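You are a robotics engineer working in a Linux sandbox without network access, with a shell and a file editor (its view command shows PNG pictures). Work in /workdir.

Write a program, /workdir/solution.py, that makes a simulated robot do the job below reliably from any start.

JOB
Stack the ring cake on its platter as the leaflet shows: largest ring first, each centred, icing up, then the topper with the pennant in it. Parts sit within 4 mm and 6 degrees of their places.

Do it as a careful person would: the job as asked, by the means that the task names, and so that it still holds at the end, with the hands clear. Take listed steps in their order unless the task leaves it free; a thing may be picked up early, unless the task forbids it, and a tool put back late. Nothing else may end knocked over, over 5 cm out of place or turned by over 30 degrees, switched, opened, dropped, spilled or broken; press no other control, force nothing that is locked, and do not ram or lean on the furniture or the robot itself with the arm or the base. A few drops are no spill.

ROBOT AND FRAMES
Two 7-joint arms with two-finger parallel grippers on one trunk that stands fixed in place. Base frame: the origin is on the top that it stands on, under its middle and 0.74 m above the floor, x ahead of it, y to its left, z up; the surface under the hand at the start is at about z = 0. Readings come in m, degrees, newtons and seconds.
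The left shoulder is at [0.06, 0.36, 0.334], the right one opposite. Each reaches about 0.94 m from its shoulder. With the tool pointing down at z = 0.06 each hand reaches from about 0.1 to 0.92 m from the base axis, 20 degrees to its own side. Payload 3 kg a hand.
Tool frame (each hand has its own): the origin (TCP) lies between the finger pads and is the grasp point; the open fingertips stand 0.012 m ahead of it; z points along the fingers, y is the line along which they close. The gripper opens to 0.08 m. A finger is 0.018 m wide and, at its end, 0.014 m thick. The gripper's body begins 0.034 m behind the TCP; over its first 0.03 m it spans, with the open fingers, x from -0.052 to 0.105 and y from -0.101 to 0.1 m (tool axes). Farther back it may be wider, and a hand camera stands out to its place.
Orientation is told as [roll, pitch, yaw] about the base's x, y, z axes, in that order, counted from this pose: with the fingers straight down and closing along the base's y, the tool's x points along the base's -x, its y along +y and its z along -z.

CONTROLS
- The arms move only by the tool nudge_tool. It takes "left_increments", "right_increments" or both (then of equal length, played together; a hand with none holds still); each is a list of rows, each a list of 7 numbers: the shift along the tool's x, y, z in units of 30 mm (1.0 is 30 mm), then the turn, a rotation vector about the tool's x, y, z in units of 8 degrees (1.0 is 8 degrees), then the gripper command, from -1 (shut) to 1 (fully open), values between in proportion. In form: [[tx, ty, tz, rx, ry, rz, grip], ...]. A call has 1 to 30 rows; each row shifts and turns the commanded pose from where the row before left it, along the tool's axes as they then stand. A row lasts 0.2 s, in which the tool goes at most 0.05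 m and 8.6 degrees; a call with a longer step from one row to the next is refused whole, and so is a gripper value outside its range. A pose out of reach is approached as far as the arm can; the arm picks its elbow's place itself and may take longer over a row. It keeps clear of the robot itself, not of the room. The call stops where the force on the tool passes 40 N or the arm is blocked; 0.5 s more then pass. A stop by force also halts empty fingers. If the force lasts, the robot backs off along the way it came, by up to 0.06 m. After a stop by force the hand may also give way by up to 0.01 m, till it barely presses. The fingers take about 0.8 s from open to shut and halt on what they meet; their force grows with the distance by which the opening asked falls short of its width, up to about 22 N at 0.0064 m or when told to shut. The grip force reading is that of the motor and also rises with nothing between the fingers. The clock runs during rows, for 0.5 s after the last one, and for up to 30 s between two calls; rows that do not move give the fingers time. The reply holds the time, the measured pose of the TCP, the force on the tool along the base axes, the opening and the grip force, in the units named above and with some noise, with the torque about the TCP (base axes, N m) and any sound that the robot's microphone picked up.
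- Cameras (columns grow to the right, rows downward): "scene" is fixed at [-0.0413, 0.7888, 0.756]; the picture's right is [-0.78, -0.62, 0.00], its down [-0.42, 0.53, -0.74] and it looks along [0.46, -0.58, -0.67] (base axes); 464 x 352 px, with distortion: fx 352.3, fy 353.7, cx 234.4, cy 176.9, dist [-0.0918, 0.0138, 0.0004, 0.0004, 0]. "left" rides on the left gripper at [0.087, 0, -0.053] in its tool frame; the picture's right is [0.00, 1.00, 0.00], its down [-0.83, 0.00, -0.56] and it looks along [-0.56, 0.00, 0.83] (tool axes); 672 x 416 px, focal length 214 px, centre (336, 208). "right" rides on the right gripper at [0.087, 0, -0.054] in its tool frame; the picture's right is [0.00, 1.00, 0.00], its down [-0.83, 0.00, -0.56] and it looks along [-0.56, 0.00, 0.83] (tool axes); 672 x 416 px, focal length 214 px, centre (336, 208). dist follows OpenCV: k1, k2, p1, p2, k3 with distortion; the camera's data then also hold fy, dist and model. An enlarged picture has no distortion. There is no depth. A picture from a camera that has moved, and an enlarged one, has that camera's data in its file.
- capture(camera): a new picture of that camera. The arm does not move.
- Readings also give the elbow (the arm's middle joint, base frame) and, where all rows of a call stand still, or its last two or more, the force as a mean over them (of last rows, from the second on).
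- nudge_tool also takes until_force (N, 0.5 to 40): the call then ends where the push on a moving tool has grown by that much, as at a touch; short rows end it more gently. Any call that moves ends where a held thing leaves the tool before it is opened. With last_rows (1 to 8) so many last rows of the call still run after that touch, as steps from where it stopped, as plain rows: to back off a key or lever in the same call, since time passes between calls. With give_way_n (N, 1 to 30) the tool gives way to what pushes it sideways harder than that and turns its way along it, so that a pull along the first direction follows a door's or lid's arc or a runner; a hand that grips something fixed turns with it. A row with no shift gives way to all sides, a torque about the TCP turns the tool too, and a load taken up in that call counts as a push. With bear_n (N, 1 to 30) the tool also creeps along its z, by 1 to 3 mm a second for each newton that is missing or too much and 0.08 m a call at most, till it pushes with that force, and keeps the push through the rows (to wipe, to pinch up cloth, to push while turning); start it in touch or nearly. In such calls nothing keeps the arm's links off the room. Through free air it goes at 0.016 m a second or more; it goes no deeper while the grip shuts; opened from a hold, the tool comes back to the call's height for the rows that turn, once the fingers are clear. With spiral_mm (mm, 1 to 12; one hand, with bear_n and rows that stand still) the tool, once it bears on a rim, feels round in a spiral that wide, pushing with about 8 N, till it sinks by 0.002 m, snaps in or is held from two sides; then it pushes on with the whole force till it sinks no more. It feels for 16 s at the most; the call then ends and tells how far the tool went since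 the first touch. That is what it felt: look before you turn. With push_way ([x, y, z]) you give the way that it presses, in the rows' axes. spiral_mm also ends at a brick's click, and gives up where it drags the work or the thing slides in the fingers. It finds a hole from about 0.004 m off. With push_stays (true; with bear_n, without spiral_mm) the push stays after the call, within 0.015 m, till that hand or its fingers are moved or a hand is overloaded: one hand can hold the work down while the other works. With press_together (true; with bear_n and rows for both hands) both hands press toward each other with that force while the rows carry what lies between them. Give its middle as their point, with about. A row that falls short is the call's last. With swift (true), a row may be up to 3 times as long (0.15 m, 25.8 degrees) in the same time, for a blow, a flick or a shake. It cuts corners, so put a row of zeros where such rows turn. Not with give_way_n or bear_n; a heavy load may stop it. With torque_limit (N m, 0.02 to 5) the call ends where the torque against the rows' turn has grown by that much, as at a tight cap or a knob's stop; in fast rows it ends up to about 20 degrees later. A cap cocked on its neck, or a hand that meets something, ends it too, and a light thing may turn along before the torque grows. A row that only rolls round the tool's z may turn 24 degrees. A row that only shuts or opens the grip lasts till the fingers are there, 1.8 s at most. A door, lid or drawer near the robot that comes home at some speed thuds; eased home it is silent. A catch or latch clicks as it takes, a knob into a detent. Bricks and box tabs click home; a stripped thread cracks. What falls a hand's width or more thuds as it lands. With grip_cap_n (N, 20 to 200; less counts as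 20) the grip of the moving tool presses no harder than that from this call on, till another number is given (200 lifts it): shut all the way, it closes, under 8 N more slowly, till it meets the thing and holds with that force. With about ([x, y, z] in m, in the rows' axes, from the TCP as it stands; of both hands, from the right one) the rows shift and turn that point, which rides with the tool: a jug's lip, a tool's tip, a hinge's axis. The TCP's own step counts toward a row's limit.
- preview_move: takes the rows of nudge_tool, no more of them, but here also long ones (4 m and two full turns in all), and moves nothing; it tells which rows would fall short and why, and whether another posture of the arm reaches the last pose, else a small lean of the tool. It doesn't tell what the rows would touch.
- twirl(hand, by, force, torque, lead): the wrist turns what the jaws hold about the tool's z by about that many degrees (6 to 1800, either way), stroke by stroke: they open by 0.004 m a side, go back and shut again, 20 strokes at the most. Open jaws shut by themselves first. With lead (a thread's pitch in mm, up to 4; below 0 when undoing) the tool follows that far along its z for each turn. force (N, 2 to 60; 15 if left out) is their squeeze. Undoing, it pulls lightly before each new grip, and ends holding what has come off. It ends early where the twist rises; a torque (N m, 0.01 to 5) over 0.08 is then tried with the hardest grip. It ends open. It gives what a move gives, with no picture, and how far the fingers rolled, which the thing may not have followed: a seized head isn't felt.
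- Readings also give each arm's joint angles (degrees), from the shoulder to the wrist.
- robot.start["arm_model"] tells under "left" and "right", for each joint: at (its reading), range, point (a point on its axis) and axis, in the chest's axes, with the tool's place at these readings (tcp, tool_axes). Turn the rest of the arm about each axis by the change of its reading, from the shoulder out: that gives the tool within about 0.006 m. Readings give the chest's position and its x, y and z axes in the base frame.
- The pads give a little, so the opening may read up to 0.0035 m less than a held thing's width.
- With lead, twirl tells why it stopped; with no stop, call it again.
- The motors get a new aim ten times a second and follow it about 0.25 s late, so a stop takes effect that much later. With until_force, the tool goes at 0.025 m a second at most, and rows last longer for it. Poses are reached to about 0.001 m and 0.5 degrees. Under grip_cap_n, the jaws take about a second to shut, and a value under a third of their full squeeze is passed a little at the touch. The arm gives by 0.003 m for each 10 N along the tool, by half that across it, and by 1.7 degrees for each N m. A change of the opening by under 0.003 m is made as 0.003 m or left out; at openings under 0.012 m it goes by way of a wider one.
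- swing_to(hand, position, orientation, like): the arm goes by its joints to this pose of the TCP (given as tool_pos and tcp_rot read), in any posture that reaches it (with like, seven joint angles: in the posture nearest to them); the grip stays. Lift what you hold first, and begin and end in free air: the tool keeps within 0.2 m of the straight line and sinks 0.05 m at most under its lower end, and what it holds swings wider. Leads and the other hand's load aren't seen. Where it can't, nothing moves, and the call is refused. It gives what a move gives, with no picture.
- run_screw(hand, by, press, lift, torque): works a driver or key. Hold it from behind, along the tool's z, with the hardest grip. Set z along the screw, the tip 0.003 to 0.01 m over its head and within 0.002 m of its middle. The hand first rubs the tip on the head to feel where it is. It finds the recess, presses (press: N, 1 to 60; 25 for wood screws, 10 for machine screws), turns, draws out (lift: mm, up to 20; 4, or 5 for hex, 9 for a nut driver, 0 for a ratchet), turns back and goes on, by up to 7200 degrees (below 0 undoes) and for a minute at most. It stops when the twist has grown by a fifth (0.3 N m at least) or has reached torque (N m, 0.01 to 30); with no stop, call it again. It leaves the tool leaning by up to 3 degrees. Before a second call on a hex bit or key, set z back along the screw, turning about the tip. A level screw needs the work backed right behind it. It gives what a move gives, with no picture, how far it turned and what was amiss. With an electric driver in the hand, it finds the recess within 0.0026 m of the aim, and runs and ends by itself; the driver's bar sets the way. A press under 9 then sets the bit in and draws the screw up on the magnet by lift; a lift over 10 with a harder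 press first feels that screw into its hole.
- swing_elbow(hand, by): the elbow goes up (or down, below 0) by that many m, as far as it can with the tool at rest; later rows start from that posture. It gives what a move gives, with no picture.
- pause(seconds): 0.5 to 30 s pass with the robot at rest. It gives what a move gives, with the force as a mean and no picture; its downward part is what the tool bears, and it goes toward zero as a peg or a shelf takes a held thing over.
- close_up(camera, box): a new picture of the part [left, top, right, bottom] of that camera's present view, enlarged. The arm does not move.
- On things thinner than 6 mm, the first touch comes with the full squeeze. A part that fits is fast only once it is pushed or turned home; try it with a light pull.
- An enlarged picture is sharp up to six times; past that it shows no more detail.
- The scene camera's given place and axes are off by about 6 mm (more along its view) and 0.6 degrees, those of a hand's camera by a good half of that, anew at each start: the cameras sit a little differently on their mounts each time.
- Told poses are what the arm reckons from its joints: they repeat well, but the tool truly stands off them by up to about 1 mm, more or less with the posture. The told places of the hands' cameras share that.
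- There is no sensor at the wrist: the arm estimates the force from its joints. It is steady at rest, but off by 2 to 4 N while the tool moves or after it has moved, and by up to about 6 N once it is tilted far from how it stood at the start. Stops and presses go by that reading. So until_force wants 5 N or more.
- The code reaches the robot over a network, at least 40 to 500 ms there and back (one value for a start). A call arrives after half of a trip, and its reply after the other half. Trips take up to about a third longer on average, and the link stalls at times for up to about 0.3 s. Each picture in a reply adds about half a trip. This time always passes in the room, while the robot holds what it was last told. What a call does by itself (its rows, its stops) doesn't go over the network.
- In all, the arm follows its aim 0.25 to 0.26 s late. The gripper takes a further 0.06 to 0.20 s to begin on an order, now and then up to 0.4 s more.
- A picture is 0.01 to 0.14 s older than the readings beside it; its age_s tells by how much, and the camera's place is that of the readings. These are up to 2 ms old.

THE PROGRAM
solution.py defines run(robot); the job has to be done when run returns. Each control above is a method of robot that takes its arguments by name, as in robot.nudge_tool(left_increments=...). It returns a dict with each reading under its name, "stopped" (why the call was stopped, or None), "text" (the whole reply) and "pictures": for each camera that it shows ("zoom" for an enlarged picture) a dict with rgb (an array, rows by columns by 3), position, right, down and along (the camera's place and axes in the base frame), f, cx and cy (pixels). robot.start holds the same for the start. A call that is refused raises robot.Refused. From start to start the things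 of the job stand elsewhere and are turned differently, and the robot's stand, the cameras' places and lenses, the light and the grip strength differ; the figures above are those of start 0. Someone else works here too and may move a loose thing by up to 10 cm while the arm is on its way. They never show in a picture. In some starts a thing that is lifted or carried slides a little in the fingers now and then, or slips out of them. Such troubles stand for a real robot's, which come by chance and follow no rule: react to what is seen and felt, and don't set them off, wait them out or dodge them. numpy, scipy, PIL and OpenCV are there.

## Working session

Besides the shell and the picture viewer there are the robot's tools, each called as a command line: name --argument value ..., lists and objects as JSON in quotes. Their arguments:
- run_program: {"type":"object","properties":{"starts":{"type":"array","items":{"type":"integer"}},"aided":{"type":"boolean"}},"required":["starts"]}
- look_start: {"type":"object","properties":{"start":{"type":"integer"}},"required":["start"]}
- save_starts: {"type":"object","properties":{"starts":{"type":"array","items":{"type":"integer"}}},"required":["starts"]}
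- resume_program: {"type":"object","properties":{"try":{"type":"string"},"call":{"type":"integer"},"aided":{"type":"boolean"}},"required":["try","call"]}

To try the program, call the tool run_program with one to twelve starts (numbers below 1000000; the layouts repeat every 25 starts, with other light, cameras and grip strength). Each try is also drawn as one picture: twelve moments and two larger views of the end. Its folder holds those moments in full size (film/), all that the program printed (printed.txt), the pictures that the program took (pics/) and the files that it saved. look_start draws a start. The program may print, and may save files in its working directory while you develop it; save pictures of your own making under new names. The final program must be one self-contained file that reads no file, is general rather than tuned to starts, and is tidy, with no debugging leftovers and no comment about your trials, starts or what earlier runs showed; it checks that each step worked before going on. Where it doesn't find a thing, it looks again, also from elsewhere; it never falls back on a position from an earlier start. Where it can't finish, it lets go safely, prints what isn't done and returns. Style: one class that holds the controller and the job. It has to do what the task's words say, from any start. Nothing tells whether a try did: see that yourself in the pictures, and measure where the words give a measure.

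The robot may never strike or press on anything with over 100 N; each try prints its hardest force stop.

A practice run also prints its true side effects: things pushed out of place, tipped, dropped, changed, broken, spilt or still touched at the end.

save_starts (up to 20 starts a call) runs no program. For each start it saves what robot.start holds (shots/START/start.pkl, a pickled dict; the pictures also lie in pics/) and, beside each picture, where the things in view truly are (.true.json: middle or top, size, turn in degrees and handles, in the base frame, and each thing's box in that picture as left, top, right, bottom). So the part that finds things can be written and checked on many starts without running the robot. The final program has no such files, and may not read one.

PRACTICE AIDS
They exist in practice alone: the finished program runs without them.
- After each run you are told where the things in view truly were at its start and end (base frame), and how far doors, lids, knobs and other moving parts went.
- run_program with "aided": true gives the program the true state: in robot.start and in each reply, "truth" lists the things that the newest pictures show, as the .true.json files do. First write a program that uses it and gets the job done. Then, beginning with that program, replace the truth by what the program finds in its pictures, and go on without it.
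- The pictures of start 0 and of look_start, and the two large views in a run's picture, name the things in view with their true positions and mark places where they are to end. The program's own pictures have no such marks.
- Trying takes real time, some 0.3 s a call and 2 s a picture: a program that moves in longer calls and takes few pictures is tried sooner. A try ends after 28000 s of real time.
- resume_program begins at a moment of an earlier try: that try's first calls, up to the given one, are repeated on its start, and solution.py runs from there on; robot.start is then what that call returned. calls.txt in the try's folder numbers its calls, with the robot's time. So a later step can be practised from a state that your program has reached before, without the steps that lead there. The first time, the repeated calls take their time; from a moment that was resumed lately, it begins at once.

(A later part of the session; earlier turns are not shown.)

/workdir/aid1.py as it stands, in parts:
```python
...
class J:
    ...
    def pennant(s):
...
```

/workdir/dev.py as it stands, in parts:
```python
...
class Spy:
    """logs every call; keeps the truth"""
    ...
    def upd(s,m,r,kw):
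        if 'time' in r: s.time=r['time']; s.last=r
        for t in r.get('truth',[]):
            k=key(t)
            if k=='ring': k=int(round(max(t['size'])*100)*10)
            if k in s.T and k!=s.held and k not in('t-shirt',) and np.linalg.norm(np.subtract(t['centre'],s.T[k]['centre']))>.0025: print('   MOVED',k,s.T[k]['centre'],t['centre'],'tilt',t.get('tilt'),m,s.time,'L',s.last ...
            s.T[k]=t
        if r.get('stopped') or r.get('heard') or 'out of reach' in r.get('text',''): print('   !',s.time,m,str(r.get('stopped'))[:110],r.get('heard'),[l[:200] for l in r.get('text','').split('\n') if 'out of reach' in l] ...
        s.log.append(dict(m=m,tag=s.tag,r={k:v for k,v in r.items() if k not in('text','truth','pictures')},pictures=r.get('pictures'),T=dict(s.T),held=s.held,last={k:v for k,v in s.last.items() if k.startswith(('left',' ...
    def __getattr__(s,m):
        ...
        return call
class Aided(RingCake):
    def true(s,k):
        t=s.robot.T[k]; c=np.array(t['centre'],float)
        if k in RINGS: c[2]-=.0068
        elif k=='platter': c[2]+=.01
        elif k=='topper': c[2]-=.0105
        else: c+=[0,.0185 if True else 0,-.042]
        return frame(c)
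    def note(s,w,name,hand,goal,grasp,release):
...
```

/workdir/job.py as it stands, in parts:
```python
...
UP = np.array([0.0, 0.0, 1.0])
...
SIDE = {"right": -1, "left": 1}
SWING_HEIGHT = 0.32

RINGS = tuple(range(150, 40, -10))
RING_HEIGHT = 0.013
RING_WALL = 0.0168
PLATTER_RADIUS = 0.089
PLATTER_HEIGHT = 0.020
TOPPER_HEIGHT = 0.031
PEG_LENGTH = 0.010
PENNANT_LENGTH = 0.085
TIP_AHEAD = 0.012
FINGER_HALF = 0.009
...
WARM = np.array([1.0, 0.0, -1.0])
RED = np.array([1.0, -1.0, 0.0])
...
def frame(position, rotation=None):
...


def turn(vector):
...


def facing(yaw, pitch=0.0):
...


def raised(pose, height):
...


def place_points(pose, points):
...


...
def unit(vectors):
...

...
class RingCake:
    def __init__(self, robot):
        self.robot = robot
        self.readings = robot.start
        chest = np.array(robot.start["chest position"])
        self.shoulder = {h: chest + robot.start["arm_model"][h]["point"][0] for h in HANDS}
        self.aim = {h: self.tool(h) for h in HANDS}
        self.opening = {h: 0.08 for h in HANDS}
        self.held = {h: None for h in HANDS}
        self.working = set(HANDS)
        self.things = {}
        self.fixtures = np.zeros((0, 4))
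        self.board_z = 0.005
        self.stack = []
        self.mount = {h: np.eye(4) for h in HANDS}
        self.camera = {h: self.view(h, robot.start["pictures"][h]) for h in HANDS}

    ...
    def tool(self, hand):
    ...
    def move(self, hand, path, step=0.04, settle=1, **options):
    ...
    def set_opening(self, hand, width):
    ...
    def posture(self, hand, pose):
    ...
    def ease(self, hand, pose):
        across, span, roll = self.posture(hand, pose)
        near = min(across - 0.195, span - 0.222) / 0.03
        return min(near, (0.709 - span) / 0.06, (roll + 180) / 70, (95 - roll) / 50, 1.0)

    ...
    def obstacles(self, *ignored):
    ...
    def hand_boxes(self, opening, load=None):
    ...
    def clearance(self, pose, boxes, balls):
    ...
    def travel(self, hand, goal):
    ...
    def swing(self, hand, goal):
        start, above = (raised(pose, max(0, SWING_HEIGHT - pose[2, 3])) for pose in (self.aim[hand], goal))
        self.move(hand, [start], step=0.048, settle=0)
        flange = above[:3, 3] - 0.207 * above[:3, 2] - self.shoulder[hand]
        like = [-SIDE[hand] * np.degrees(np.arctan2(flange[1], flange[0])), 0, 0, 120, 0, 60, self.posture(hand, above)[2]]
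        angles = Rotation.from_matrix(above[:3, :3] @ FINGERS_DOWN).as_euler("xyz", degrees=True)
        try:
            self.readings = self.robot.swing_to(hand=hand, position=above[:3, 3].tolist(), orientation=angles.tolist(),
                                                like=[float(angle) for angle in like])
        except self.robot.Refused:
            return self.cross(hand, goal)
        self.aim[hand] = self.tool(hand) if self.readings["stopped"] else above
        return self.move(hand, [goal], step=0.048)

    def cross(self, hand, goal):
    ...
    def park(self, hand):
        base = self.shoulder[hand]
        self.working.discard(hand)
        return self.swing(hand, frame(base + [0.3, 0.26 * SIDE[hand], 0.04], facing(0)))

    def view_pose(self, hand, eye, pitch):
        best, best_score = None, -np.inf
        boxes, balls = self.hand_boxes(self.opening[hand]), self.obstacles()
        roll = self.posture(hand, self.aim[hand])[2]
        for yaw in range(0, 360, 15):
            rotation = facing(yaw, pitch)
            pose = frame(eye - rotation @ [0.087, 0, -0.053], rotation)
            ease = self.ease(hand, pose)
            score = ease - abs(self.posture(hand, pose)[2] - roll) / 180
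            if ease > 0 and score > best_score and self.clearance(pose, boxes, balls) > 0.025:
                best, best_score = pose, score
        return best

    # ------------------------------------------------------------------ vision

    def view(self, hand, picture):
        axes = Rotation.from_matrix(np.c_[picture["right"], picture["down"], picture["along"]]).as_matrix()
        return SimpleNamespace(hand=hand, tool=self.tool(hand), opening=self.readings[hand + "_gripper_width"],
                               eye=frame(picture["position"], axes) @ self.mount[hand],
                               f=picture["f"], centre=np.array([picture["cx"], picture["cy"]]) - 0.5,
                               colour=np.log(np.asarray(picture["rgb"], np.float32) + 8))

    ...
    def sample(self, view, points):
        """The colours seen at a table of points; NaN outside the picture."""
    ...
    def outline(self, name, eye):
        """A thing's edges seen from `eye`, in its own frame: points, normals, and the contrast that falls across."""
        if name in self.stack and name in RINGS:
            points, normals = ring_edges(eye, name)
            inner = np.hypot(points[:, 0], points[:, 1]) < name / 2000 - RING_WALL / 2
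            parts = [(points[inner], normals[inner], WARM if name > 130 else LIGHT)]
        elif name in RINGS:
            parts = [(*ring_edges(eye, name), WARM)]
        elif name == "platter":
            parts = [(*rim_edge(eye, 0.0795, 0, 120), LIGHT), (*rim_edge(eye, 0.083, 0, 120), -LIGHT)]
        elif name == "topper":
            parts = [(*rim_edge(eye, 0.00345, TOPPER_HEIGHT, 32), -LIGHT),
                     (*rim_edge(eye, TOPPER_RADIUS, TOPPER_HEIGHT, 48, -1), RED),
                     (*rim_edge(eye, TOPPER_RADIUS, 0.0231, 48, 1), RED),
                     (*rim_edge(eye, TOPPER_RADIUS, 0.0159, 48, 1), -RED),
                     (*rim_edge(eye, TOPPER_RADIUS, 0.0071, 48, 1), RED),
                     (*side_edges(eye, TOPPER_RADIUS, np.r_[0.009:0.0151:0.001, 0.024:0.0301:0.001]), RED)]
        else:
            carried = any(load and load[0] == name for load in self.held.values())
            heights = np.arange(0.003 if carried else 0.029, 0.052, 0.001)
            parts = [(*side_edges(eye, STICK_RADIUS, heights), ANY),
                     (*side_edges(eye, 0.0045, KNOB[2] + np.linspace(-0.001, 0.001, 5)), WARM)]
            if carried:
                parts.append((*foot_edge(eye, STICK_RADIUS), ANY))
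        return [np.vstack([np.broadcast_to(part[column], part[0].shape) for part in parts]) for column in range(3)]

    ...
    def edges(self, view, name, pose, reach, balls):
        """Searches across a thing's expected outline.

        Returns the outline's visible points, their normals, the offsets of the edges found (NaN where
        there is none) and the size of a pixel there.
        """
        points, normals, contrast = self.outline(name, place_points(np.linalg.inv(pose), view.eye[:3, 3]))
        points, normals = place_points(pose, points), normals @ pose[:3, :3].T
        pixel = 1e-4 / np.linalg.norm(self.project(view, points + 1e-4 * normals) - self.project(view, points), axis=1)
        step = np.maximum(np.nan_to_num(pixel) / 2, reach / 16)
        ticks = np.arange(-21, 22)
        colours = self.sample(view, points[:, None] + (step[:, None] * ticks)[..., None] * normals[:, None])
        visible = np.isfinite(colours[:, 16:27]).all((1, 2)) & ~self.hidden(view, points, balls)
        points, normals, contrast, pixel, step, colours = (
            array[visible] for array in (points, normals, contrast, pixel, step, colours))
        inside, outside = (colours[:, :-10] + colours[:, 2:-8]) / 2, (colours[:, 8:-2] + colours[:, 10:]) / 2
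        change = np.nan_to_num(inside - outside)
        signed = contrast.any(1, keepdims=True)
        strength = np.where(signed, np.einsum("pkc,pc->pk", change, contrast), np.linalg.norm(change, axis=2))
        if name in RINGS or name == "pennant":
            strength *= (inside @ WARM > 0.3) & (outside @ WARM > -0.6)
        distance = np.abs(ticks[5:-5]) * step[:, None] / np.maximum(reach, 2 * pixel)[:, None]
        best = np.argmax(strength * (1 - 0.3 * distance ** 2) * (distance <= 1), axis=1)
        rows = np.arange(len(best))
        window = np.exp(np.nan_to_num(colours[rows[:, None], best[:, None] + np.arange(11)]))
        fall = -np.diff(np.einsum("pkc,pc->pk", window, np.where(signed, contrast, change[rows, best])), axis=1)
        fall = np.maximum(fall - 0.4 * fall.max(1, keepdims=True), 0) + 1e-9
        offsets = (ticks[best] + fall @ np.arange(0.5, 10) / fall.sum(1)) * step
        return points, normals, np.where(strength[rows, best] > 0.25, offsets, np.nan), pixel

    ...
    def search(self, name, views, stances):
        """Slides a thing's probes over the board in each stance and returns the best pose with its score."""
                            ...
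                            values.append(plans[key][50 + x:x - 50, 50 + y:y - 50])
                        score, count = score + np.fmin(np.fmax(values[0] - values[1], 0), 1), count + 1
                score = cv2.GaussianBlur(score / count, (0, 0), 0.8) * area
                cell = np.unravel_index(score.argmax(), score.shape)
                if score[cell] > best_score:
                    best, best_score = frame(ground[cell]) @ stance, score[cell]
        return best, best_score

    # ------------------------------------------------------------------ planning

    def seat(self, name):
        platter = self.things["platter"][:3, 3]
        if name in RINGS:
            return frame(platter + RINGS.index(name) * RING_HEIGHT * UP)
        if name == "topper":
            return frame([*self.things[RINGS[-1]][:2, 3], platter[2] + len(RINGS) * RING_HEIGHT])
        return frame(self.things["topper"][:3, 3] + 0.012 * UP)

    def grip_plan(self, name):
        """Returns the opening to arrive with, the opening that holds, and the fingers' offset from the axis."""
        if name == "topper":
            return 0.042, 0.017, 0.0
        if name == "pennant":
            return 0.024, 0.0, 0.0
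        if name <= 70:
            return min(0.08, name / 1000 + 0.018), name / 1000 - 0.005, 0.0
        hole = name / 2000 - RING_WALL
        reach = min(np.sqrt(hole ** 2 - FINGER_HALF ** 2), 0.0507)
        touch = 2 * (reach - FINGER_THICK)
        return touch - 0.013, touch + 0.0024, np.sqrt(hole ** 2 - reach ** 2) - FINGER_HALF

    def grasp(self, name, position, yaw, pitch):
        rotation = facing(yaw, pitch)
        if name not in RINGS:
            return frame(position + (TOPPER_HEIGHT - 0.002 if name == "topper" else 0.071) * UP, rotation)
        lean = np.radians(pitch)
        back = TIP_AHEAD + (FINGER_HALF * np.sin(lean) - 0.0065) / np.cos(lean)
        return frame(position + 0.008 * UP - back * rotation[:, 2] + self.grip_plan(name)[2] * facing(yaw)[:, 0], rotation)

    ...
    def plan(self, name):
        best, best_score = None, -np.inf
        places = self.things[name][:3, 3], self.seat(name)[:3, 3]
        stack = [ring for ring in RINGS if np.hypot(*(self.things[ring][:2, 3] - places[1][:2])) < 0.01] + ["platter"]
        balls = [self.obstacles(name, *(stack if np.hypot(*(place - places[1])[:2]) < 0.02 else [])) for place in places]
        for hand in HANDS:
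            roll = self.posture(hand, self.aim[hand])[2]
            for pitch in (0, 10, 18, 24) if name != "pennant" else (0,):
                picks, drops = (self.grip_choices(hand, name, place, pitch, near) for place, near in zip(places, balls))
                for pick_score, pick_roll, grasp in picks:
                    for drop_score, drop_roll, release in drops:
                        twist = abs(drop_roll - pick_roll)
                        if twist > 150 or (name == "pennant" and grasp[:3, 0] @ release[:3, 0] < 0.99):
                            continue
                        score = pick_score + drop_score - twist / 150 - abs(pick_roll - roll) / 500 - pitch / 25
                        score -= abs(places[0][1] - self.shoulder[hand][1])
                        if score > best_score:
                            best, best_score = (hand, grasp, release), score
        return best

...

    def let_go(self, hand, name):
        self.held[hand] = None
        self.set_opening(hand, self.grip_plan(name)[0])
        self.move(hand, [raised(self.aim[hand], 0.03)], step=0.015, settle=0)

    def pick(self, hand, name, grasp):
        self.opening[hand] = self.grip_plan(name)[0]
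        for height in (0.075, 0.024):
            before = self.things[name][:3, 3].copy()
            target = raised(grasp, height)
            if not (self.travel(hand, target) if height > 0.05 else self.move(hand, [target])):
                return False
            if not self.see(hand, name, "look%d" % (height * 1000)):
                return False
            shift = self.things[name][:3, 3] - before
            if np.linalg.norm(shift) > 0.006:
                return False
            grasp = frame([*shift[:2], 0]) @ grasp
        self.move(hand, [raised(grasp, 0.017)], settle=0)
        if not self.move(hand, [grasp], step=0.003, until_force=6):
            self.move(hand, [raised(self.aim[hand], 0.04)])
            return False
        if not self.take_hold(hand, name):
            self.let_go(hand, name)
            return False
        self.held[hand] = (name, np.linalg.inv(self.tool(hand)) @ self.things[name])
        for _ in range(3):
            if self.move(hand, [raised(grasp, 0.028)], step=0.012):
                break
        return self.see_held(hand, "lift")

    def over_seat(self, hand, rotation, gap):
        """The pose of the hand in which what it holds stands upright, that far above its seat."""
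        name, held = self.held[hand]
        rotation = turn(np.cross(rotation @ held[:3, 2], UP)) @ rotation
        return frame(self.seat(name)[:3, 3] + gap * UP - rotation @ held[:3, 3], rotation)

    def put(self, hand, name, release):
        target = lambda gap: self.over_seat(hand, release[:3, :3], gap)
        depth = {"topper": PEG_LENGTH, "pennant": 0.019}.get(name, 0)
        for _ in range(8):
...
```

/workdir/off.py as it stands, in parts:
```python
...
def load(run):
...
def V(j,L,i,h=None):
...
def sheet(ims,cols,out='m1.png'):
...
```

View /workdir/m1.png

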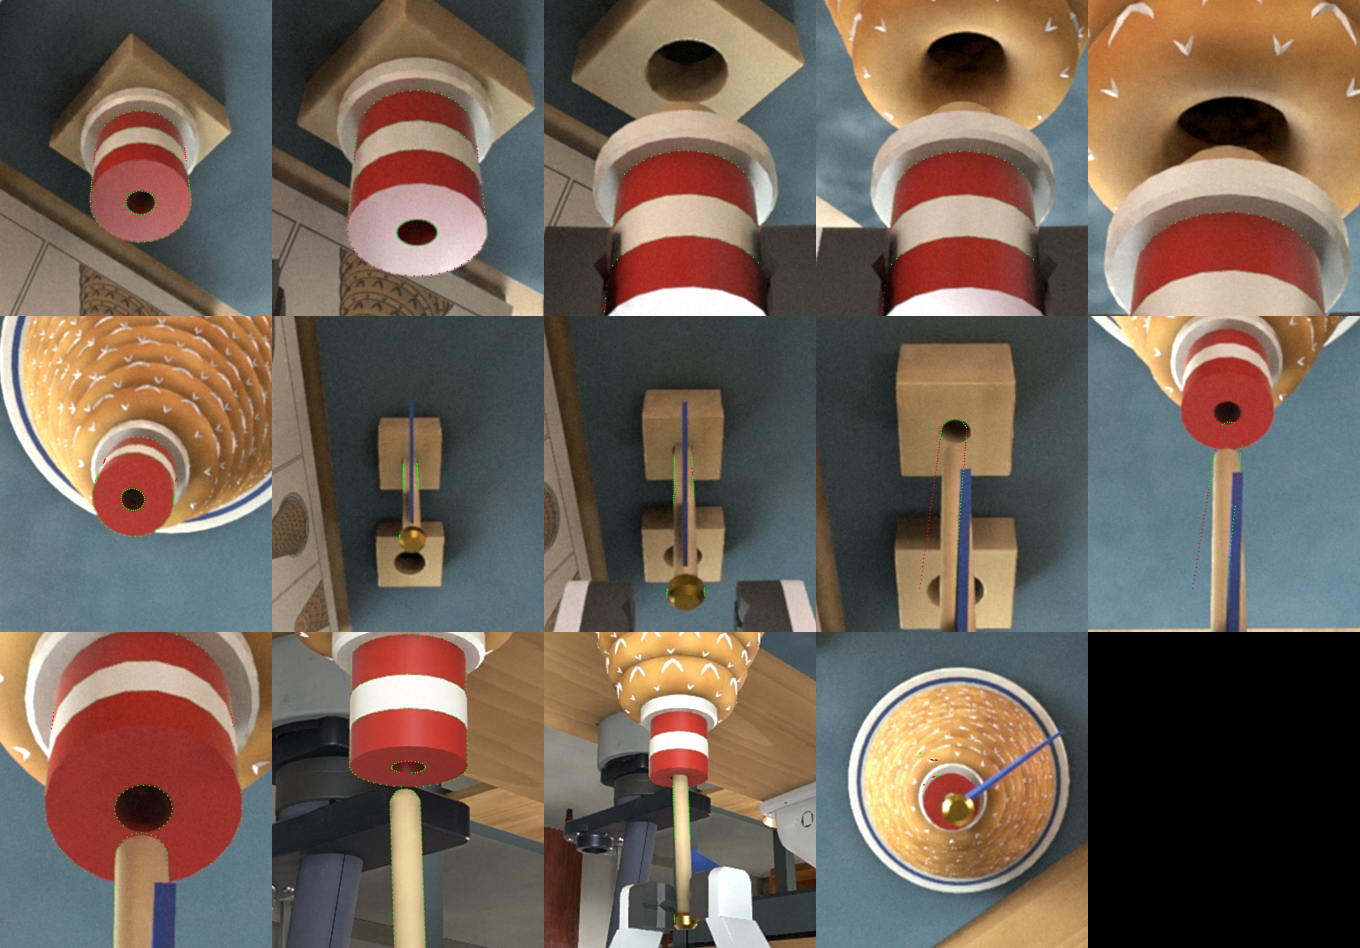

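```bash
cd /workdir && python3 - <<'E'
s=open('job.py').read()
s=s.replace('''            heights = np.arange(0.003 if carried else 0.029, 0.052, 0.001)
''','''            behind_flag = unit(eye[:2])[1] < -0.9
            heights = np.arange(0.003 if carried else 0.029, 0.014 if carried and behind_flag else 0.052, 0.001)
''')
s=s.replace("strength *= (inside @ WARM > 0.3) & (outside @ WARM > -0.6)","strength *= (inside @ WARM > 0.3) & (inside @ RED < 0.6)")
s=s.replace('''        inside, outside = (colours[:, :-10] + colours[:, 2:-8]) / 2, (colours[:, 8:-2] + colours[:, 10:]) / 2
        change = np.nan_to_num(inside - outside)
''','''        inside = (colours[:, :-10] + colours[:, 2:-8]) / 2
        change = np.nan_to_num(inside - (colours[:, 8:-2] + colours[:, 10:]) / 2)
''')
s=s.replace('''        near = min(across - 0.195, span - 0.222) / 0.03
''','''        apart = np.hypot(*(pose[:3, 3] - 0.207 * pose[:3, 2] - self.shoulder[OTHER[hand]])[:2])
        near = min(across - 0.195, span - 0.222, apart - 0.235) / 0.03
''')
s=s.replace('''SWING_HEIGHT = 0.32
''','''OTHER = {"right": "left", "left": "right"}
CAMERA = np.array([0.087, 0.0, -0.053])
SWING_HEIGHT = 0.32
''').replace("rotation @ [0.087, 0, -0.053]","rotation @ CAMERA")
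s=s.replace('''        self.move(hand, [start], step=0.048, settle=0)
        flange''','''        if not any(self.move(hand, [start], step=0.048, settle=0) for _ in range(3)):
            return False
        flange''')
s=s.replace("base + [0.3, 0.26 * SIDE[hand], 0.04], facing(0)","base + [0.13, 0.35 * SIDE[hand], 0.02], facing(30 * SIDE[hand])")
s=s.replace("PENNANT_LENGTH = 0.085\n","SOCKET_DEPTH = 0.026\n")
s=s.replace('''frame(self.things["topper"][:3, 3] + 0.012 * UP)''','''frame(place_points(self.things["topper"], (TOPPER_HEIGHT - SOCKET_DEPTH) * UP))''')
s=s.replace("(TOPPER_HEIGHT - 0.002 if name == \"topper\" else 0.071)","(0.02 if name == \"topper\" else 0.071)")
s=s.replace('''        stack = [ring for ring in RINGS if np.hypot(*(self.things[ring][:2, 3] - places[1][:2])) < 0.01] + ["platter"]
''','''        stack = [*self.stack, "platter"]
''')
s=s.replace('''        self.board_z = 0.005
''','''        self.board = None
        self.area = None
''').replace("self.board_z","BOARD_HEIGHT").replace("RINGS = tuple(range(150, 40, -10))\n","BOARD_HEIGHT = 0.005\nRINGS = tuple(range(150, 40, -10))\nPARTS = (*RINGS, \"topper\", \"pennant\")\n").replace("PLATTER_RADIUS = 0.089\n","")
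a=s.index("    def view_pose"); b=s.index("    # ------------------------------------------------------------------ vision")
s=s[:a]+'''    def look_down(self, hand, spot, height):
        """Brings a camera, that of `hand` if it can, over a spot, facing down, and takes a picture."""
        balls = self.obstacles()
        for hand in (hand, OTHER[hand]):
            boxes, roll = self.hand_boxes(self.opening[hand]), self.posture(hand, self.aim[hand])[2]
            poses = [frame(np.r_[spot[:2], height] - facing(yaw, 20) @ CAMERA, facing(yaw, 20)) for yaw in range(0, 360, 15)]
            poses = [pose for pose in poses if self.ease(hand, pose) > 0 and self.clearance(pose, boxes, balls) > 0.025]
            poses.sort(key=lambda pose: abs(self.posture(hand, pose)[2] - roll) / 180 - self.ease(hand, pose))
            if poses and not self.held[hand] and self.travel(hand, poses[0]):
                return self.look(hand)
        return None

'''+s[b:]
a=s.index("    # ------------------------------------------------------------------ planning")
s=s[:a]+'''    # ------------------------------------------------------------------ finding

    def find_board(self, views):
        """Finds the board, and fences off the leaflet behind it and the trug at its right end."""
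        ground = self.ground(BOARD_HEIGHT)
        blue = np.any([self.sample(view, ground) @ WARM < -0.08 for view in views], axis=0)
        blue = cv2.morphologyEx(blue.astype(np.uint8), cv2.MORPH_OPEN, np.ones((3, 3), np.uint8))
        count, labels, stats, _ = cv2.connectedComponentsWithStats(blue)
        if count < 2 or stats[1:, cv2.CC_STAT_AREA].max() < 20000:
            return False
        blue = labels == 1 + stats[1:, cv2.CC_STAT_AREA].argmax()
        rows, columns = (np.flatnonzero(sums > 0.3 * sums.max())[[0, -1]] for sums in (blue.sum(1), blue.sum(0)))
        self.board = (near, right), (far, left) = ground[rows, columns, :2]
        self.area = np.all(np.abs(ground[..., :2] - self.board.mean(0)) < np.ptp(self.board, axis=0) / 2 + 0.02, axis=2)
        middle = (left + right) / 2
        leaflet = [[far + 0.01 + z / 2, middle + y, z, 0] for y in np.arange(-0.225, 0.23, 0.015) for z in np.arange(0, 0.27, 0.015)]
        trug = [[x, right - 0.005, z, 0] for x in np.arange(near, far, 0.015) for z in np.arange(0, 0.15, 0.015)]
        self.fixtures = np.array(leaflet + trug)
        return True

    def stances(self, name):
        if name == "pennant":
            return [frame((BOARD_HEIGHT - 0.001) * UP, turn(angle * UP)) for angle in np.radians(range(0, 360, 30))]
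        return [frame((BOARD_HEIGHT + {"platter": PLATTER_HEIGHT, "topper": 0.013}.get(name, 0)) * UP)]

    def spot(self, name, views):
        """Searches the views for a thing, and notes its pose if its outline is there too."""
        pose, score = self.search(name, views, self.stances(name))
        if score < 0.45:
            return False
        poses, share, _ = self.fit(views, {name: (pose, (0.005, 0.0004, 0.03 if name == "pennant" else 0))}, 0.004)
        if share[name] > 0.4:
            self.note(name, poses[name])
        return share[name] > 0.4

    def note(self, name, pose):
        """Notes where a thing is; what stands on the platter goes with it."""
        if name == "platter" and self.stack:
            shift = frame(pose[:3, 3] - self.things[name][:3, 3])
            self.things.update({part: shift @ self.things[part] for part in self.stack})
        self.things[name] = pose

    def see(self, view, name):
        """Tells whether a resting thing is about where it was, and refines its place."""
        spread, reach = ((0.002, 0.0004, 0.02), 0.003) if name == "pennant" else ((0.01, 0.0004, 0), 0.01)
        poses, share, _ = self.fit([view], {name: (self.things[name], spread)}, reach)
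        found = share[name] > (0.25 if name == "pennant" else 0.45)
        if found:
            self.note(name, poses[name])
        return found

    def find(self, name):
        """Looks for a thing from above: first where it was last, then all along the board."""
        spots = [self.things[name][:2, 3]] if name in self.things else []
        spots += [self.board.mean(0) + [x, y] for x, y in ((0, 0), (0, 0.28), (0, -0.28), (-0.08, 0.14), (-0.08, -0.14))]
        for spot in spots:
            view = self.look_down("left" if spot[1] > 0.15 else "right", spot, 0.36)
            if view and self.spot(name, [view]):
                return True
        return False

    def survey(self):
        """Finds the board and the things on it, and calibrates the hands' cameras on the rings."""
        for x, pitch in ((0.42, 22), (0.38, 10), (0.46, 0)):
            views = [self.look(hand) for hand, y in (("right", -0.1), ("left", 0.34))
                     if self.travel(hand, frame([x, y, 0.28], facing(0, pitch)))]
            if self.find_board(views):
                break
        else:
            return False
        for name in (*RINGS, "platter", "topper", "pennant"):
            pose, score = self.search(name, views, self.stances(name))
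            if score > 0.45:
                self.things[name] = pose
        for hand, y, yaw, pitch in (("left", 0.27, -110, 10), ("left", 0.17, 70, 0), ("right", -0.23, 110, 10), ("right", -0.03, -70, 0)):
            pose = frame([*(self.board.mean(0) + [0.04, y]), 0.16], facing(yaw, pitch))
            while self.clearance(pose, self.hand_boxes(self.opening[hand]), self.obstacles()) < 0.03:
                pose = raised(pose, 0.01)
            if self.travel(hand, pose):
                views.append(self.look(hand))
        rings = {name: (self.things[name], (0.01, 0.0003, 0)) for name in RINGS if name in self.things}
        if len(rings) < 3:
            return False
        self.mount = self.fit(views, rings, 0.012, camera_error=(0.004, 0.007))[2]
        for view in views:
            view.eye = view.eye @ self.mount[view.hand]
        for name in (*RINGS, "platter", "topper", "pennant"):
            if not self.spot(name, views):
                self.things.pop(name, None)
        holders = [[*self.things[name][:2, 3], *size] for name, size in (("topper", (0.005, 0.024)), ("pennant", (0.01, 0.018)))
                   if name in self.things]
        self.fixtures = np.vstack([self.fixtures, *holders])
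        return "platter" in self.things or self.find("platter")

'''+s[a:]
a=s.index("    def let_go")
s=s[:a]+'''    def let_go(self, hand, name):
        self.held[hand] = None
        self.set_opening(hand, self.grip_plan(name)[0])
        self.move(hand, [raised(self.aim[hand], 0.04)], step=0.015)

    def lower(self, hand, goal, step=0.002):
        """Lowers the hand gently. Returns by how much it fell short, as when it touched something."""
        for _ in range(4):
            if self.move(hand, [goal], step=step, until_force=5) or "force" in str(self.readings["stopped"]):
                break
        return self.aim[hand][2, 3] - goal[2, 3]

    def see_held(self, hand):
        """Returns the pose of the held thing in the tool's frame, or None if it is not seen there."""
        name, held = self.held[hand]
        if name == "pennant":
            return held if self.readings[hand + "_gripper_width"] > 0.004 else None
        pose = self.tool(hand) @ held
        view = self.look(hand, pose[:3, 3] + 0.015 * UP, 2.5) if name == "topper" else self.look(hand)
        squeeze = np.eye(4)
        if name in RINGS and name <= WIDEST_ACROSS:
            squeeze[:3, :3] += (view.opening * 1000 / name - 1) * np.outer(held[1, :3], held[1, :3])
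        fits = [self.fit([view], {name: (raised(pose, -slide) @ squeeze, (0.003, 0.005, 0.05))}, 0.006) for slide in (0, 0.006, 0.012)]
        poses, share, _ = max(fits, key=lambda fit: fit[1][name])
        return np.linalg.inv(view.tool) @ poses[name] @ np.linalg.inv(squeeze) if share[name] > 0.38 else None

    def check_hold(self, hand):
        """Measures how the held thing lies in the fingers; if it is gone, the hand is made ready to search."""
        name, held = self.held[hand][0], self.see_held(hand)
        if held is None:
            self.let_go(hand, name)
        else:
            self.held[hand] = (name, held)
        return held is not None

    def pick(self, hand, name, grasp):
        """Takes a thing, after two more looks at it on the way down. Fails if it has moved."""
        self.opening[hand] = self.grip_plan(name)[0]
        guide = "platter" if name in self.stack else name
        for height in (0.075, 0.03):
            before = self.things[name][:3, 3]
            if not (self.travel(hand, raised(grasp, height)) if height > 0.05 else self.move(hand, [raised(grasp, height)])):
                return False
            view = self.look(hand, before + 0.035 * UP, 2) if guide in ("topper", "pennant") else self.look(hand)
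            if not self.see(view, guide):
                return False
            shift = self.things[name][:3, 3] - before
            if np.linalg.norm(shift) > 0.006:
                return False
            grasp = frame([*shift[:2], 0]) @ grasp
        self.move(hand, [raised(grasp, 0.024)], settle=0)
        if self.lower(hand, grasp, 0.003) > 0.002 or not self.take_hold(hand, name):
            self.let_go(hand, name)
            return False
        self.held[hand] = (name, np.linalg.inv(self.tool(hand)) @ self.things[name])
        if name in self.stack:
            self.stack.remove(name)
        any(self.move(hand, [raised(grasp, 0.03)], step=0.012) for _ in range(3))
        return self.check_hold(hand)

    def over_seat(self, hand, rotation, gap):
        """The pose of the hand in which what it holds stands upright, that far above its seat."""
        name, held = self.held[hand]
        rotation = turn(np.cross(rotation @ held[:3, 2], UP)) @ rotation
        return frame(self.seat(name)[:3, 3] + gap * UP - rotation @ held[:3, 3], rotation)

    def carry(self, hand, grasp, release):
        """Brings the held thing over its seat, watching it and the platter."""
        name = self.held[hand][0]
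        gap = {"topper": PEG_LENGTH, "pennant": SOCKET_DEPTH + 0.006}.get(name, 0) + 0.014
        for _ in range(10):
            arrived = self.cross(hand, self.over_seat(hand, release[:3, :3], gap))
            held = self.see_held(hand)
            if held is None or np.linalg.norm((held - self.held[hand][1])[:3, 3]) > 0.004:
                any(self.cross(hand, raised(grasp, 0.05)) for _ in range(4))
                if not self.check_hold(hand):
                    return False
            elif arrived:
                before = self.things["platter"][:3, 3]
                if not self.see(self.look(hand), "platter"):
                    self.move(hand, [raised(self.aim[hand], 0.08)])
                    if not self.spot("platter", [self.look(hand)]):
                        return False
                if np.linalg.norm(self.things["platter"][:3, 3] - before) < 0.004:
                    return True
        return False

    def put(self, hand, rotation):
        """Lowers a ring or the topper onto its seat and lets go once it is down."""
        name = self.held[hand][0]
        above = self.over_seat(hand, rotation, 0.006 + (PEG_LENGTH if name == "topper" else 0))
        any(self.move(hand, [above], settle=0) for _ in range(4))
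        if self.lower(hand, self.over_seat(hand, rotation, 0)) > 0.003:
            any(self.move(hand, [raised(above, 0.008)]) for _ in range(4))
            return False
        self.let_go(hand, name)
        return True

    def sight_pennant(self, hand, guesses):
        """Measures the pennant against the topper with the cameras of both hands."""
        point = self.things["topper"][:3, 3] + 0.06 * UP
        views = [self.look(hand, point + 0.015 * UP, 2), self.look(OTHER[hand], point, 3.5)]
        topper = self.fit(views, {"topper": (self.things["topper"], (0.003, 0.002, 0.02))}, 0.005)[0]["topper"]
        fits = [self.fit(views, {"topper": (topper, (0.002, 0.002, 0.02)), "pennant": (guess, (0.002, 0.002, 0.04))}, 0.002)
                for guess in guesses]
        poses, share, _ = max(fits, key=lambda fit: fit[1]["pennant"])
        if min(share.values()) < 0.5:
            return None
        self.things["topper"] = poses["topper"]
        return poses["pennant"]

    def insert(self, hand, rotation):
        """Guides the pennant's foot into the topper while the other hand's camera watches from the side."""
        watcher, turned = OTHER[hand], facing(135 * SIDE[hand], -37)
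        eye = self.things["topper"][:3, 3] + 0.04 * UP - 0.26 * turned @ [-0.56, 0, 0.83]
        self.working.add(watcher)
        if not self.cross(watcher, frame(eye - turned @ CAMERA, turned)):
            return False
        offsets = [[0, y, -z] for y in (0, -0.003, 0.003) for z in np.arange(-0.003, 0.016, 0.003)]
        for _ in range(6):
            pose = self.sight_pennant(hand, [frame(offset) @ self.tool(hand) @ self.held[hand][1] for offset in offsets])
            if pose is None:
                return False
            self.held[hand] = ("pennant", np.linalg.inv(self.tool(hand)) @ pose)
            miss = pose[:3, 3] - place_points(self.things["topper"], TOPPER_HEIGHT * UP)
            if np.hypot(*miss[:2]) < 0.0007 and miss[2] < 0.005:
                break
            self.move(hand, [self.over_seat(hand, rotation, SOCKET_DEPTH + 0.003)], step=0.004)
            offsets = [[0, 0, -z] for z in np.arange(0, 0.01, 0.003)]
        if self.lower(hand, self.over_seat(hand, rotation, 0.002)) > 0.008:
            self.move(hand, [self.over_seat(hand, rotation, SOCKET_DEPTH + 0.02)], step=0.01)
            return False
        self.let_go(hand, "pennant")
        return True

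    def put_back(self, hand, grasp):
        """Sets what the hand holds down where it was taken."""
        name, held = self.held[hand]
        goal = frame(self.things[name][:3, 3] - grasp[:3, :3] @ held[:3, 3], grasp[:3, :3])
        any(self.cross(hand, raised(goal, 0.035)) for _ in range(4))
        self.lower(hand, goal)
        self.let_go(hand, name)

    def check(self, hand, name):
        """Looks at the part just placed and tells whether it sits in its place; if it isn't there, it is searched for."""
        self.things[name] = seat = self.seat(name)
        self.stack.append(name)
        if name == "pennant":
            pose = self.sight_pennant(hand, [seat])
        elif name == "topper":
            poses, share, _ = self.fit([self.look(hand, seat[:3, 3] + 0.015 * UP, 2.5)], {name: (seat, (0.003, 0.003, 0.05))}, 0.008)
            pose = poses[name] if share[name] > 0.45 else None
        else:
            view = self.look_down(hand, seat[:3, 3], max(0.3, seat[2, 3] + 0.2))
            pose = self.things[name] if view and self.see(view, "platter") and self.see(view, name) else None
        if pose is None:
            self.stack.remove(name)
            self.find(name)
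            return False
        self.things[name] = pose
        offset = (pose - self.seat(name))[:3, 3]
        return np.hypot(*offset[:2]) < 0.0025 and abs(offset[2]) < 0.003 and pose[2, 2] > np.cos(np.radians(5))

    def install(self, name):
        """Puts one part in its place, trying anew from a fresh look when a step fails."""
        known = name in self.things
        for _ in range(6):
            plan = self.plan(name) if known or name in self.stack or self.find(name) else None
            if plan is None:
                return False
            hand, grasp, release = plan
            known = self.pick(hand, name, grasp)
            for _ in range(3):
                if self.held[hand] and self.carry(hand, grasp, release):
                    known = (self.insert if name == "pennant" else self.put)(hand, release[:3, :3])
                    if known and self.check(hand, name):
                        return True
                    if OTHER[hand] in self.working and self.held[hand]:
                        self.park(OTHER[hand])
                elif not self.held[hand]:
                    break
            if self.held[hand]:
                self.put_back(hand, grasp)
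            known = name in self.stack
        return False

    def run(self):
        done = 0
        if self.survey():
            while done < len(PARTS) and self.install(PARTS[done]):
                done += 1
        for hand in sorted(self.working):
            self.park(hand)
        left = [f"ring of {name} mm" if name in RINGS else name for name in PARTS[done:]]
        print("Not in place: " + ", ".join(left) if left else "The cake is stacked, with topper and pennant.")


def run(robot):
    RingCake(robot).run()
'''
s=s.replace("if name <= 70:","if name <= WIDEST_ACROSS:").replace("RING_HEIGHT = 0.013\n","WIDEST_ACROSS = 70\nRING_HEIGHT = 0.013\n")
open('job.py','w').write(s)

d=open('dev.py').read()
a=d.index('class Aided')
d=d[:a]
d=d.replace("s.log.append(dict(m=m,","s.log.append(dict(m=m,hand=kw.get('camera'),")
d+='''
def true(T,k):
    t=T[k]; c=np.array(t['centre'],float); f,tp=t['foot_top_z']
    if k in RINGS: c[2]-=.0066
    elif k=='platter': c[2]=tp
    elif k=='topper': c[2]=tp-.031
    else: c+=[0,.0185,0]; c[2]=f
    return frame(c)
mm=lambda v:','.join('%.1f'%x for x in np.asarray(v)*1000)
class Dev(RingCake):
    """the real program, with a log of what it believes against the truth"""
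    def err(s,k,pose): return mm((pose-true(s.robot.T,k))[:3,3]) if k in s.robot.T else '?'
    def look(s,hand,point=None,zoom=1.0):
        s.robot.tag=' '.join([sys._getframe(2 if sys._getframe(1).f_code.co_name in('<listcomp>','look_down') else 1).f_code.co_name,str(getattr(s,'now',''))]); v=super().look(hand,point,zoom); s.robot.log[-1]['state']=dict(things=dict(s.things),stack=list(s.stack),held=dict(s.held),mount=dict(s.mount),board=s.board); s.robot.tag=''; return v
    def fit(s,*a,**k):
        r=super().fit(*a,**k); s.share=r[1]; s.best=max(getattr(s,'best',0),min(r[1].values())); return r
    def survey(s):
        ok=super().survey(); print('survey',ok,s.board.round(3).tolist(),s.robot.time,' '.join('%s:%s'%(k,s.err(k,p)) for k,p in s.things.items())); return ok
    def plan(s,name):
        s.now=name; r=super().plan(name)
        f=lambda T:(T[:3,3].round(3).tolist(),round(np.degrees(np.arctan2(-T[1,0],-T[0,0]))),round(np.degrees(np.arccos(min(1,-T[2,2])))))
        print('PLAN',name,r and (r[0],f(r[1]),f(r[2])),s.robot.time); return r
    def see(s,view,name):
        ok=super().see(view,name); print('   see',name,'%.2f'%s.share[name],s.err(name,s.things[name]),'' if ok else 'FAIL'); return ok
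    def spot(s,name,views):
        ok=super().spot(name,views)
        if len(views)<4 or not ok: print('   SPOT',name,ok,s.share,name in s.things and s.err(name,s.things[name]),s.robot.T.get(name))
        return ok
    def take_hold(s,h,name):
        s.robot.held=name; ok=super().take_hold(h,name); print('   grip',round(s.opening[h],4),s.readings[h+'_gripper_width'],s.readings[h+'_gripper_force'],'' if ok else 'FAIL'); return ok
    def let_go(s,h,name):
        super().let_go(h,name); s.robot.held=None
    def lower(s,h,goal,step=.002):
        r=super().lower(h,goal,step)
        if r>.0005: print('   SHORT',mm([r]),s.readings[h+'_wrist_force'])
        return r
    def see_held(s,h):
        s.best=0; name,old=s.held[h]; r=super().see_held(h)
        print('   held',name,'%.2f'%s.best,'LOST %s'%s.robot.T.get(name) if r is None else 'd %s err %s tilt %.1f/%s'%(mm(s.tool(h)[:3,:3]@(r-old)[:3,3]),s.err(name,s.tool(h)@r),np.degrees(np.arccos(min(1,(s.tool(h)@r)[2,2]))),s.robot.T[name]['tilt']),s.readings[h+'_gripper_width'],s.readings[h+'_gripper_force']); return r
    def sight_pennant(s,h,g):
        s.best=0; r=super().sight_pennant(h,g); print('   sight %.2f'%s.best,'FAIL' if r is None else (mm(r[:3,3]-place_points(s.things['topper'],.031*UP)),np.degrees(r[:2,2]).round(1).tolist(),s.err('topper',s.things['topper']))); return r
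    def check(s,h,name):
        ok=super().check(h,name); T=s.robot.T; print('   check',name,'' if ok else 'FAIL',mm((s.things[name]-s.seat(name))[:3,3]),'true',mm((true(T,name)-true(T,'platter'))[:3,3]),T[name]['tilt'],s.robot.time); return ok
def run(robot):
    sys.stdout=open('out.txt','w',buffering=1); spy=Spy(robot); j=Dev(spy)
    try: j.run()
    except Exception:
        import traceback; traceback.print_exc(file=sys.stdout)
    finally: pickle.dump(spy.log,open('log.pkl','wb'))
'''
open('dev.py','w').write(d)
E
cat > t10.py <<'E'
from off import *
for run in ['015_start0','015_start3','015_start5','015_start8']+['009_start%d'%k for k in range(10)]:
    L,j=load(run); I=[i for i,e in enumerate(L) if e['tag']=='survey' and e['pictures']]
    if len(I)<6: print(run,len(I),[e['tag'] for e in L if e['pictures']][:9]); continue
    vs=[V(j,L,I[0]),V(j,L,I[3])]; print(run,j.find_board(vs),j.board.round(3).tolist(),L[I[-1]]['T']['board']['centre'])
E
python3 t10.py; cat solution.py
```

```text
015_start0 True [[0.188, -0.29], [0.518, 0.588]] [0.36, 0.145, 0.013]
015_start3 True [[0.194, -0.348], [0.522, 0.524]] [0.36, 0.095, 0.013]
015_start5 True [[0.198, -0.276], [0.526, 0.582]] [0.36, 0.145, 0.013]
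015_start8 True [[0.196, -0.296], [0.524, 0.58]] [0.36, 0.145, 0.013]
009_start0 True [[0.188, -0.29], [0.518, 0.588]] [0.36, 0.145, 0.013]
009_start1 True [[0.196, -0.286], [0.53, 0.588]] [0.36, 0.145, 0.013]
009_start2 True [[0.192, -0.294], [0.522, 0.586]] [0.36, 0.145, 0.013]
009_start3 True [[0.194, -0.348], [0.522, 0.524]] [0.36, 0.095, 0.013]
009_start4 True [[0.194, -0.338], [0.518, 0.534]] [0.36, 0.095, 0.013]
009_start5 True [[0.198, -0.282], [0.526, 0.582]] [0.36, 0.145, 0.013]
009_start6 True [[0.2, -0.288], [0.518, 0.58]] [0.36, 0.145, 0.013]
009_start7 True [[0.192, -0.182], [0.524, 0.59]] [0.36, 0.145, 0.013]
009_start8 True [[0.196, -0.296], [0.524, 0.58]] [0.36, 0.145, 0.013]
009_start9 True [[0.196, -0.338], [0.526, 0.536]] [0.36, 0.095, 0.013]
import sys; sys.path.insert(0,'/workdir')
from dev import run
```

```bash
cd /workdir && cat > t11.py <<'E'
from off import *
ims=[]
for run in ['009_start7','015_start5','009_start6']:
    L,j=load(run); I=[i for i,e in enumerate(L) if e['tag']=='survey' and e['pictures']]
    for i in (0,3):
        v=V(j,L,I[i]); c=j.sample(v,j.ground(.005)); ims.append(np.nan_to_num(np.exp(c)-8).clip(0,255).astype(np.uint8)[...,::-1]); 
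        if i: w=c@WARM; print(run,np.round(w[130,100:300:15],2))
sheet(ims,2)
E
python3 t11.py
```

```text
009_start7 [ 0.69 -0.13 -0.07 -0.06 -0.16 -0.13 -0.24  0.61 -0.25 -0.24 -0.2  -0.24
  0.58 -0.25]
015_start5 [ 0.75 -0.1   0.35 -0.04 -0.19 -0.19  0.66  0.89  0.52 -0.2  -0.21  0.68
  0.91  0.45]
009_start6 [ 0.7  -0.16 -0.23 -0.22 -0.24 -0.26 -0.19  0.79 -0.1  -0.25 -0.21  0.3
  0.56 -0.11]
```

View /workdir/m1.png

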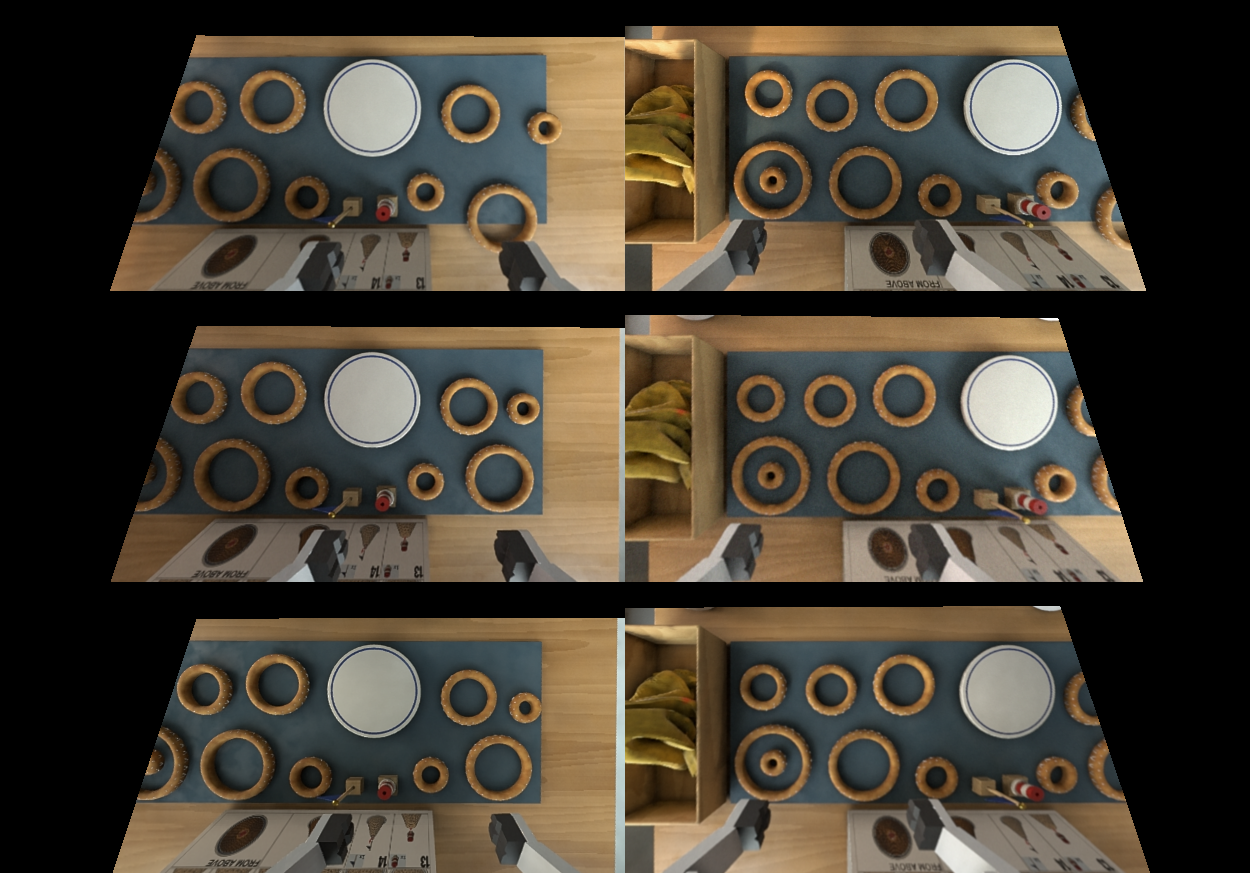

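```bash
cd /workdir && sed -i 's/@ WARM < -0.08 for view/@ WARM < 0.08 for view/' job.py && python3 t10.py && python3 - <<'E'
import sys; sys.path.insert(0,'/workdir')
from t2 import *
for run in ('009_start7','009_start1','009_start2','009_start4','009_start9'):
    L,j=load(run); survey(L,j)
E
```

```text
015_start0 True [[0.188, -0.29], [0.66, 0.588]] [0.36, 0.145, 0.013]
015_start3 True [[0.192, -0.35], [0.66, 0.524]] [0.36, 0.095, 0.013]
015_start5 True [[0.196, -0.294], [0.528, 0.584]] [0.36, 0.145, 0.013]
015_start8 True [[0.196, -0.298], [0.526, 0.582]] [0.36, 0.145, 0.013]
009_start0 True [[0.188, -0.29], [0.66, 0.588]] [0.36, 0.145, 0.013]
009_start1 True [[0.194, -0.288], [0.66, 0.588]] [0.36, 0.145, 0.013]
009_start2 True [[0.192, -0.294], [0.524, 0.586]] [0.36, 0.145, 0.013]
009_start3 True [[0.192, -0.348], [0.66, 0.524]] [0.36, 0.095, 0.013]
009_start4 True [[0.192, -0.34], [0.52, 0.534]] [0.36, 0.095, 0.013]
009_start5 True [[0.196, -0.294], [0.528, 0.582]] [0.36, 0.145, 0.013]
009_start6 True [[0.198, -0.29], [0.52, 0.58]] [0.36, 0.145, 0.013]
009_start7 True [[0.192, -0.292], [0.526, 0.59]] [0.36, 0.145, 0.013]
009_start8 True [[0.196, -0.298], [0.526, 0.582]] [0.36, 0.145, 0.013]
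009_start9 True [[0.196, -0.338], [0.66, 0.536]] [0.36, 0.095, 0.013]
150 0.95 0.96 [-0.   0.8  0.3] | 140 0.95 0.98 [ 0.   0.1 -0.1] | 130 0.70 0.81 [ 0.3 -0.8 -0.4] | 120 0.97 0.98 [ 0.5 -0.  -0.5] | 110 0.97 0.92 [ 0.7 -0.4 -0.5] | 100 0.96 0.97 [ 0.5  0.3 -0.3] | 90 0.97 0.98 [0.9 0.8 0.2] | 80 0.92 0.98 [-0.  -0.1  0.1] | 70 0.97 0.95 [ 0.2 -0.4  0.1] | 60 0.74 0.83 [ 0.9 -1.  -0.1] | 50 0.87 0.85 [0.1 0.9 0.2] | platter 0.78 0.88 [0. 0. 0.] | topper 1.00 0.78 [ 0.1 -0.2  0.6] | pennant 0.87 0.80 [ 0.7  1.5 -0. ] 2.8
150 0.85 0.97 [-1.1 -0.2 -0.1] | 140 0.88 0.99 [-0.7 -0.7 -0.5] | 130 0.95 0.91 [ 0.8 -0.2 -0.2] | 120 0.94 0.98 [-0.5 -0.2 -0.6] | 110 0.97 0.90 [ 0.6  0.3 -0.5] | 100 0.93 0.97 [-0.7 -0.2 -0.5] | 90 0.96 1.00 [-0.5  0.1  0.1] | 80 0.96 0.98 [-0.4 -0.6 -0.3] | 70 0.98 0.92 [ 0.4 -0.3 -0.2] | 60 0.91 0.95 [1.2 0.2 0.2] | 50 0.91 0.84 [-1.  -0.4 -0.2] | platter 0.72 0.82 [-0.3  0.1  0.1] | topper 1.00 0.81 [ 0.1 -0.4  0.2] | pennant 0.85 0.54 [ -6.9 -12.4   0. ] 2.8
150 0.94 0.97 [ 0.4 -0.2  0.3] | 140 0.95 0.93 [ 0.3 -0.8 -0.3] | 130 0.94 0.98 [ 0.4 -0.1 -0.6] | 120 0.95 0.98 [ 0.3 -0.7 -0.4] | 110 0.97 0.95 [ 0.2  0.  -0.9] | 100 0.96 0.92 [ 0.5 -0.7 -0.1] | 90 0.97 0.99 [ 0.9 -0.4  0.3] | 80 0.94 0.97 [ 0.2 -0.6 -0.2] | 70 0.97 0.93 [ 0.3 -0.2 -0.4] | 60 0.89 0.95 [0.7 0.  0.1] | 50 0.93 0.86 [ 0.6 -0.3  0.1] | platter 0.77 0.86 [-0.1 -0.2  0.1] | topper 1.00 0.80 [ 0.3 -0.1  0.3] | pennant 0.87 0.46 [-12.6  -1.6   0. ] 2.8
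150 0.85 0.90 [-0.2  0.7  0.6] | 140 0.88 0.97 [-0.5 -0.3 -0.2] | 130 0.72 0.61 [-0.9 -1.5 -0.6] | 120 0.90 0.96 [-0.2 -0.8 -0.4] | 110 0.97 0.84 [-0.4 -1.3 -0.4] | 100 0.91 0.95 [ 0.1 -0.3  0.1] | 90 0.95 0.98 [0.2 0.3 0.4] | 80 0.93 0.96 [-0.7 -0.5 -0.1] | 70 0.96 0.96 [-1.  -1.2 -0.2] | 60 0.91 0.92 [-0.2 -1.6 -0.1] | 50 0.62 0.80 [-0.5  0.3  0.2] | platter 0.73 0.83 [-0.8 -0.5  0. ] | topper 1.00 0.80 [-0.9 -0.2 -0. ] | pennant 0.84 0.68 [-2.8 -5.4 -0. ] 2.8
150 0.86 0.95 [-1.3 -0.1 -0.3] | 140 0.90 0.96 [-1.  -0.6 -0.5] | 130 0.71 0.63 [ 0.3 -0.8 -0.6] | 120 0.93 0.97 [-0.6 -0.2 -0.6] | 110 0.97 0.83 [ 0.6 -0.2 -0.3] | 100 0.92 0.95 [-1.  -0.2 -0.2] | 90 0.95 0.98 [-1.   0.3  0.3] | 80 0.94 0.97 [-0.7 -0.6 -0.4] | 70 0.96 0.96 [ 0.1 -0.7 -0.3] | 60 0.90 0.93 [ 1.2 -0.4 -0. ] | 50 0.77 0.81 [-1.1 -0.3 -0.1] | platter 0.74 0.85 [-0.5  0.1  0.1] | topper 1.00 0.83 [-0.4 -0.5  0.1] | pennant 0.85 0.82 [0.4 0.5 0. ] 2.8
```

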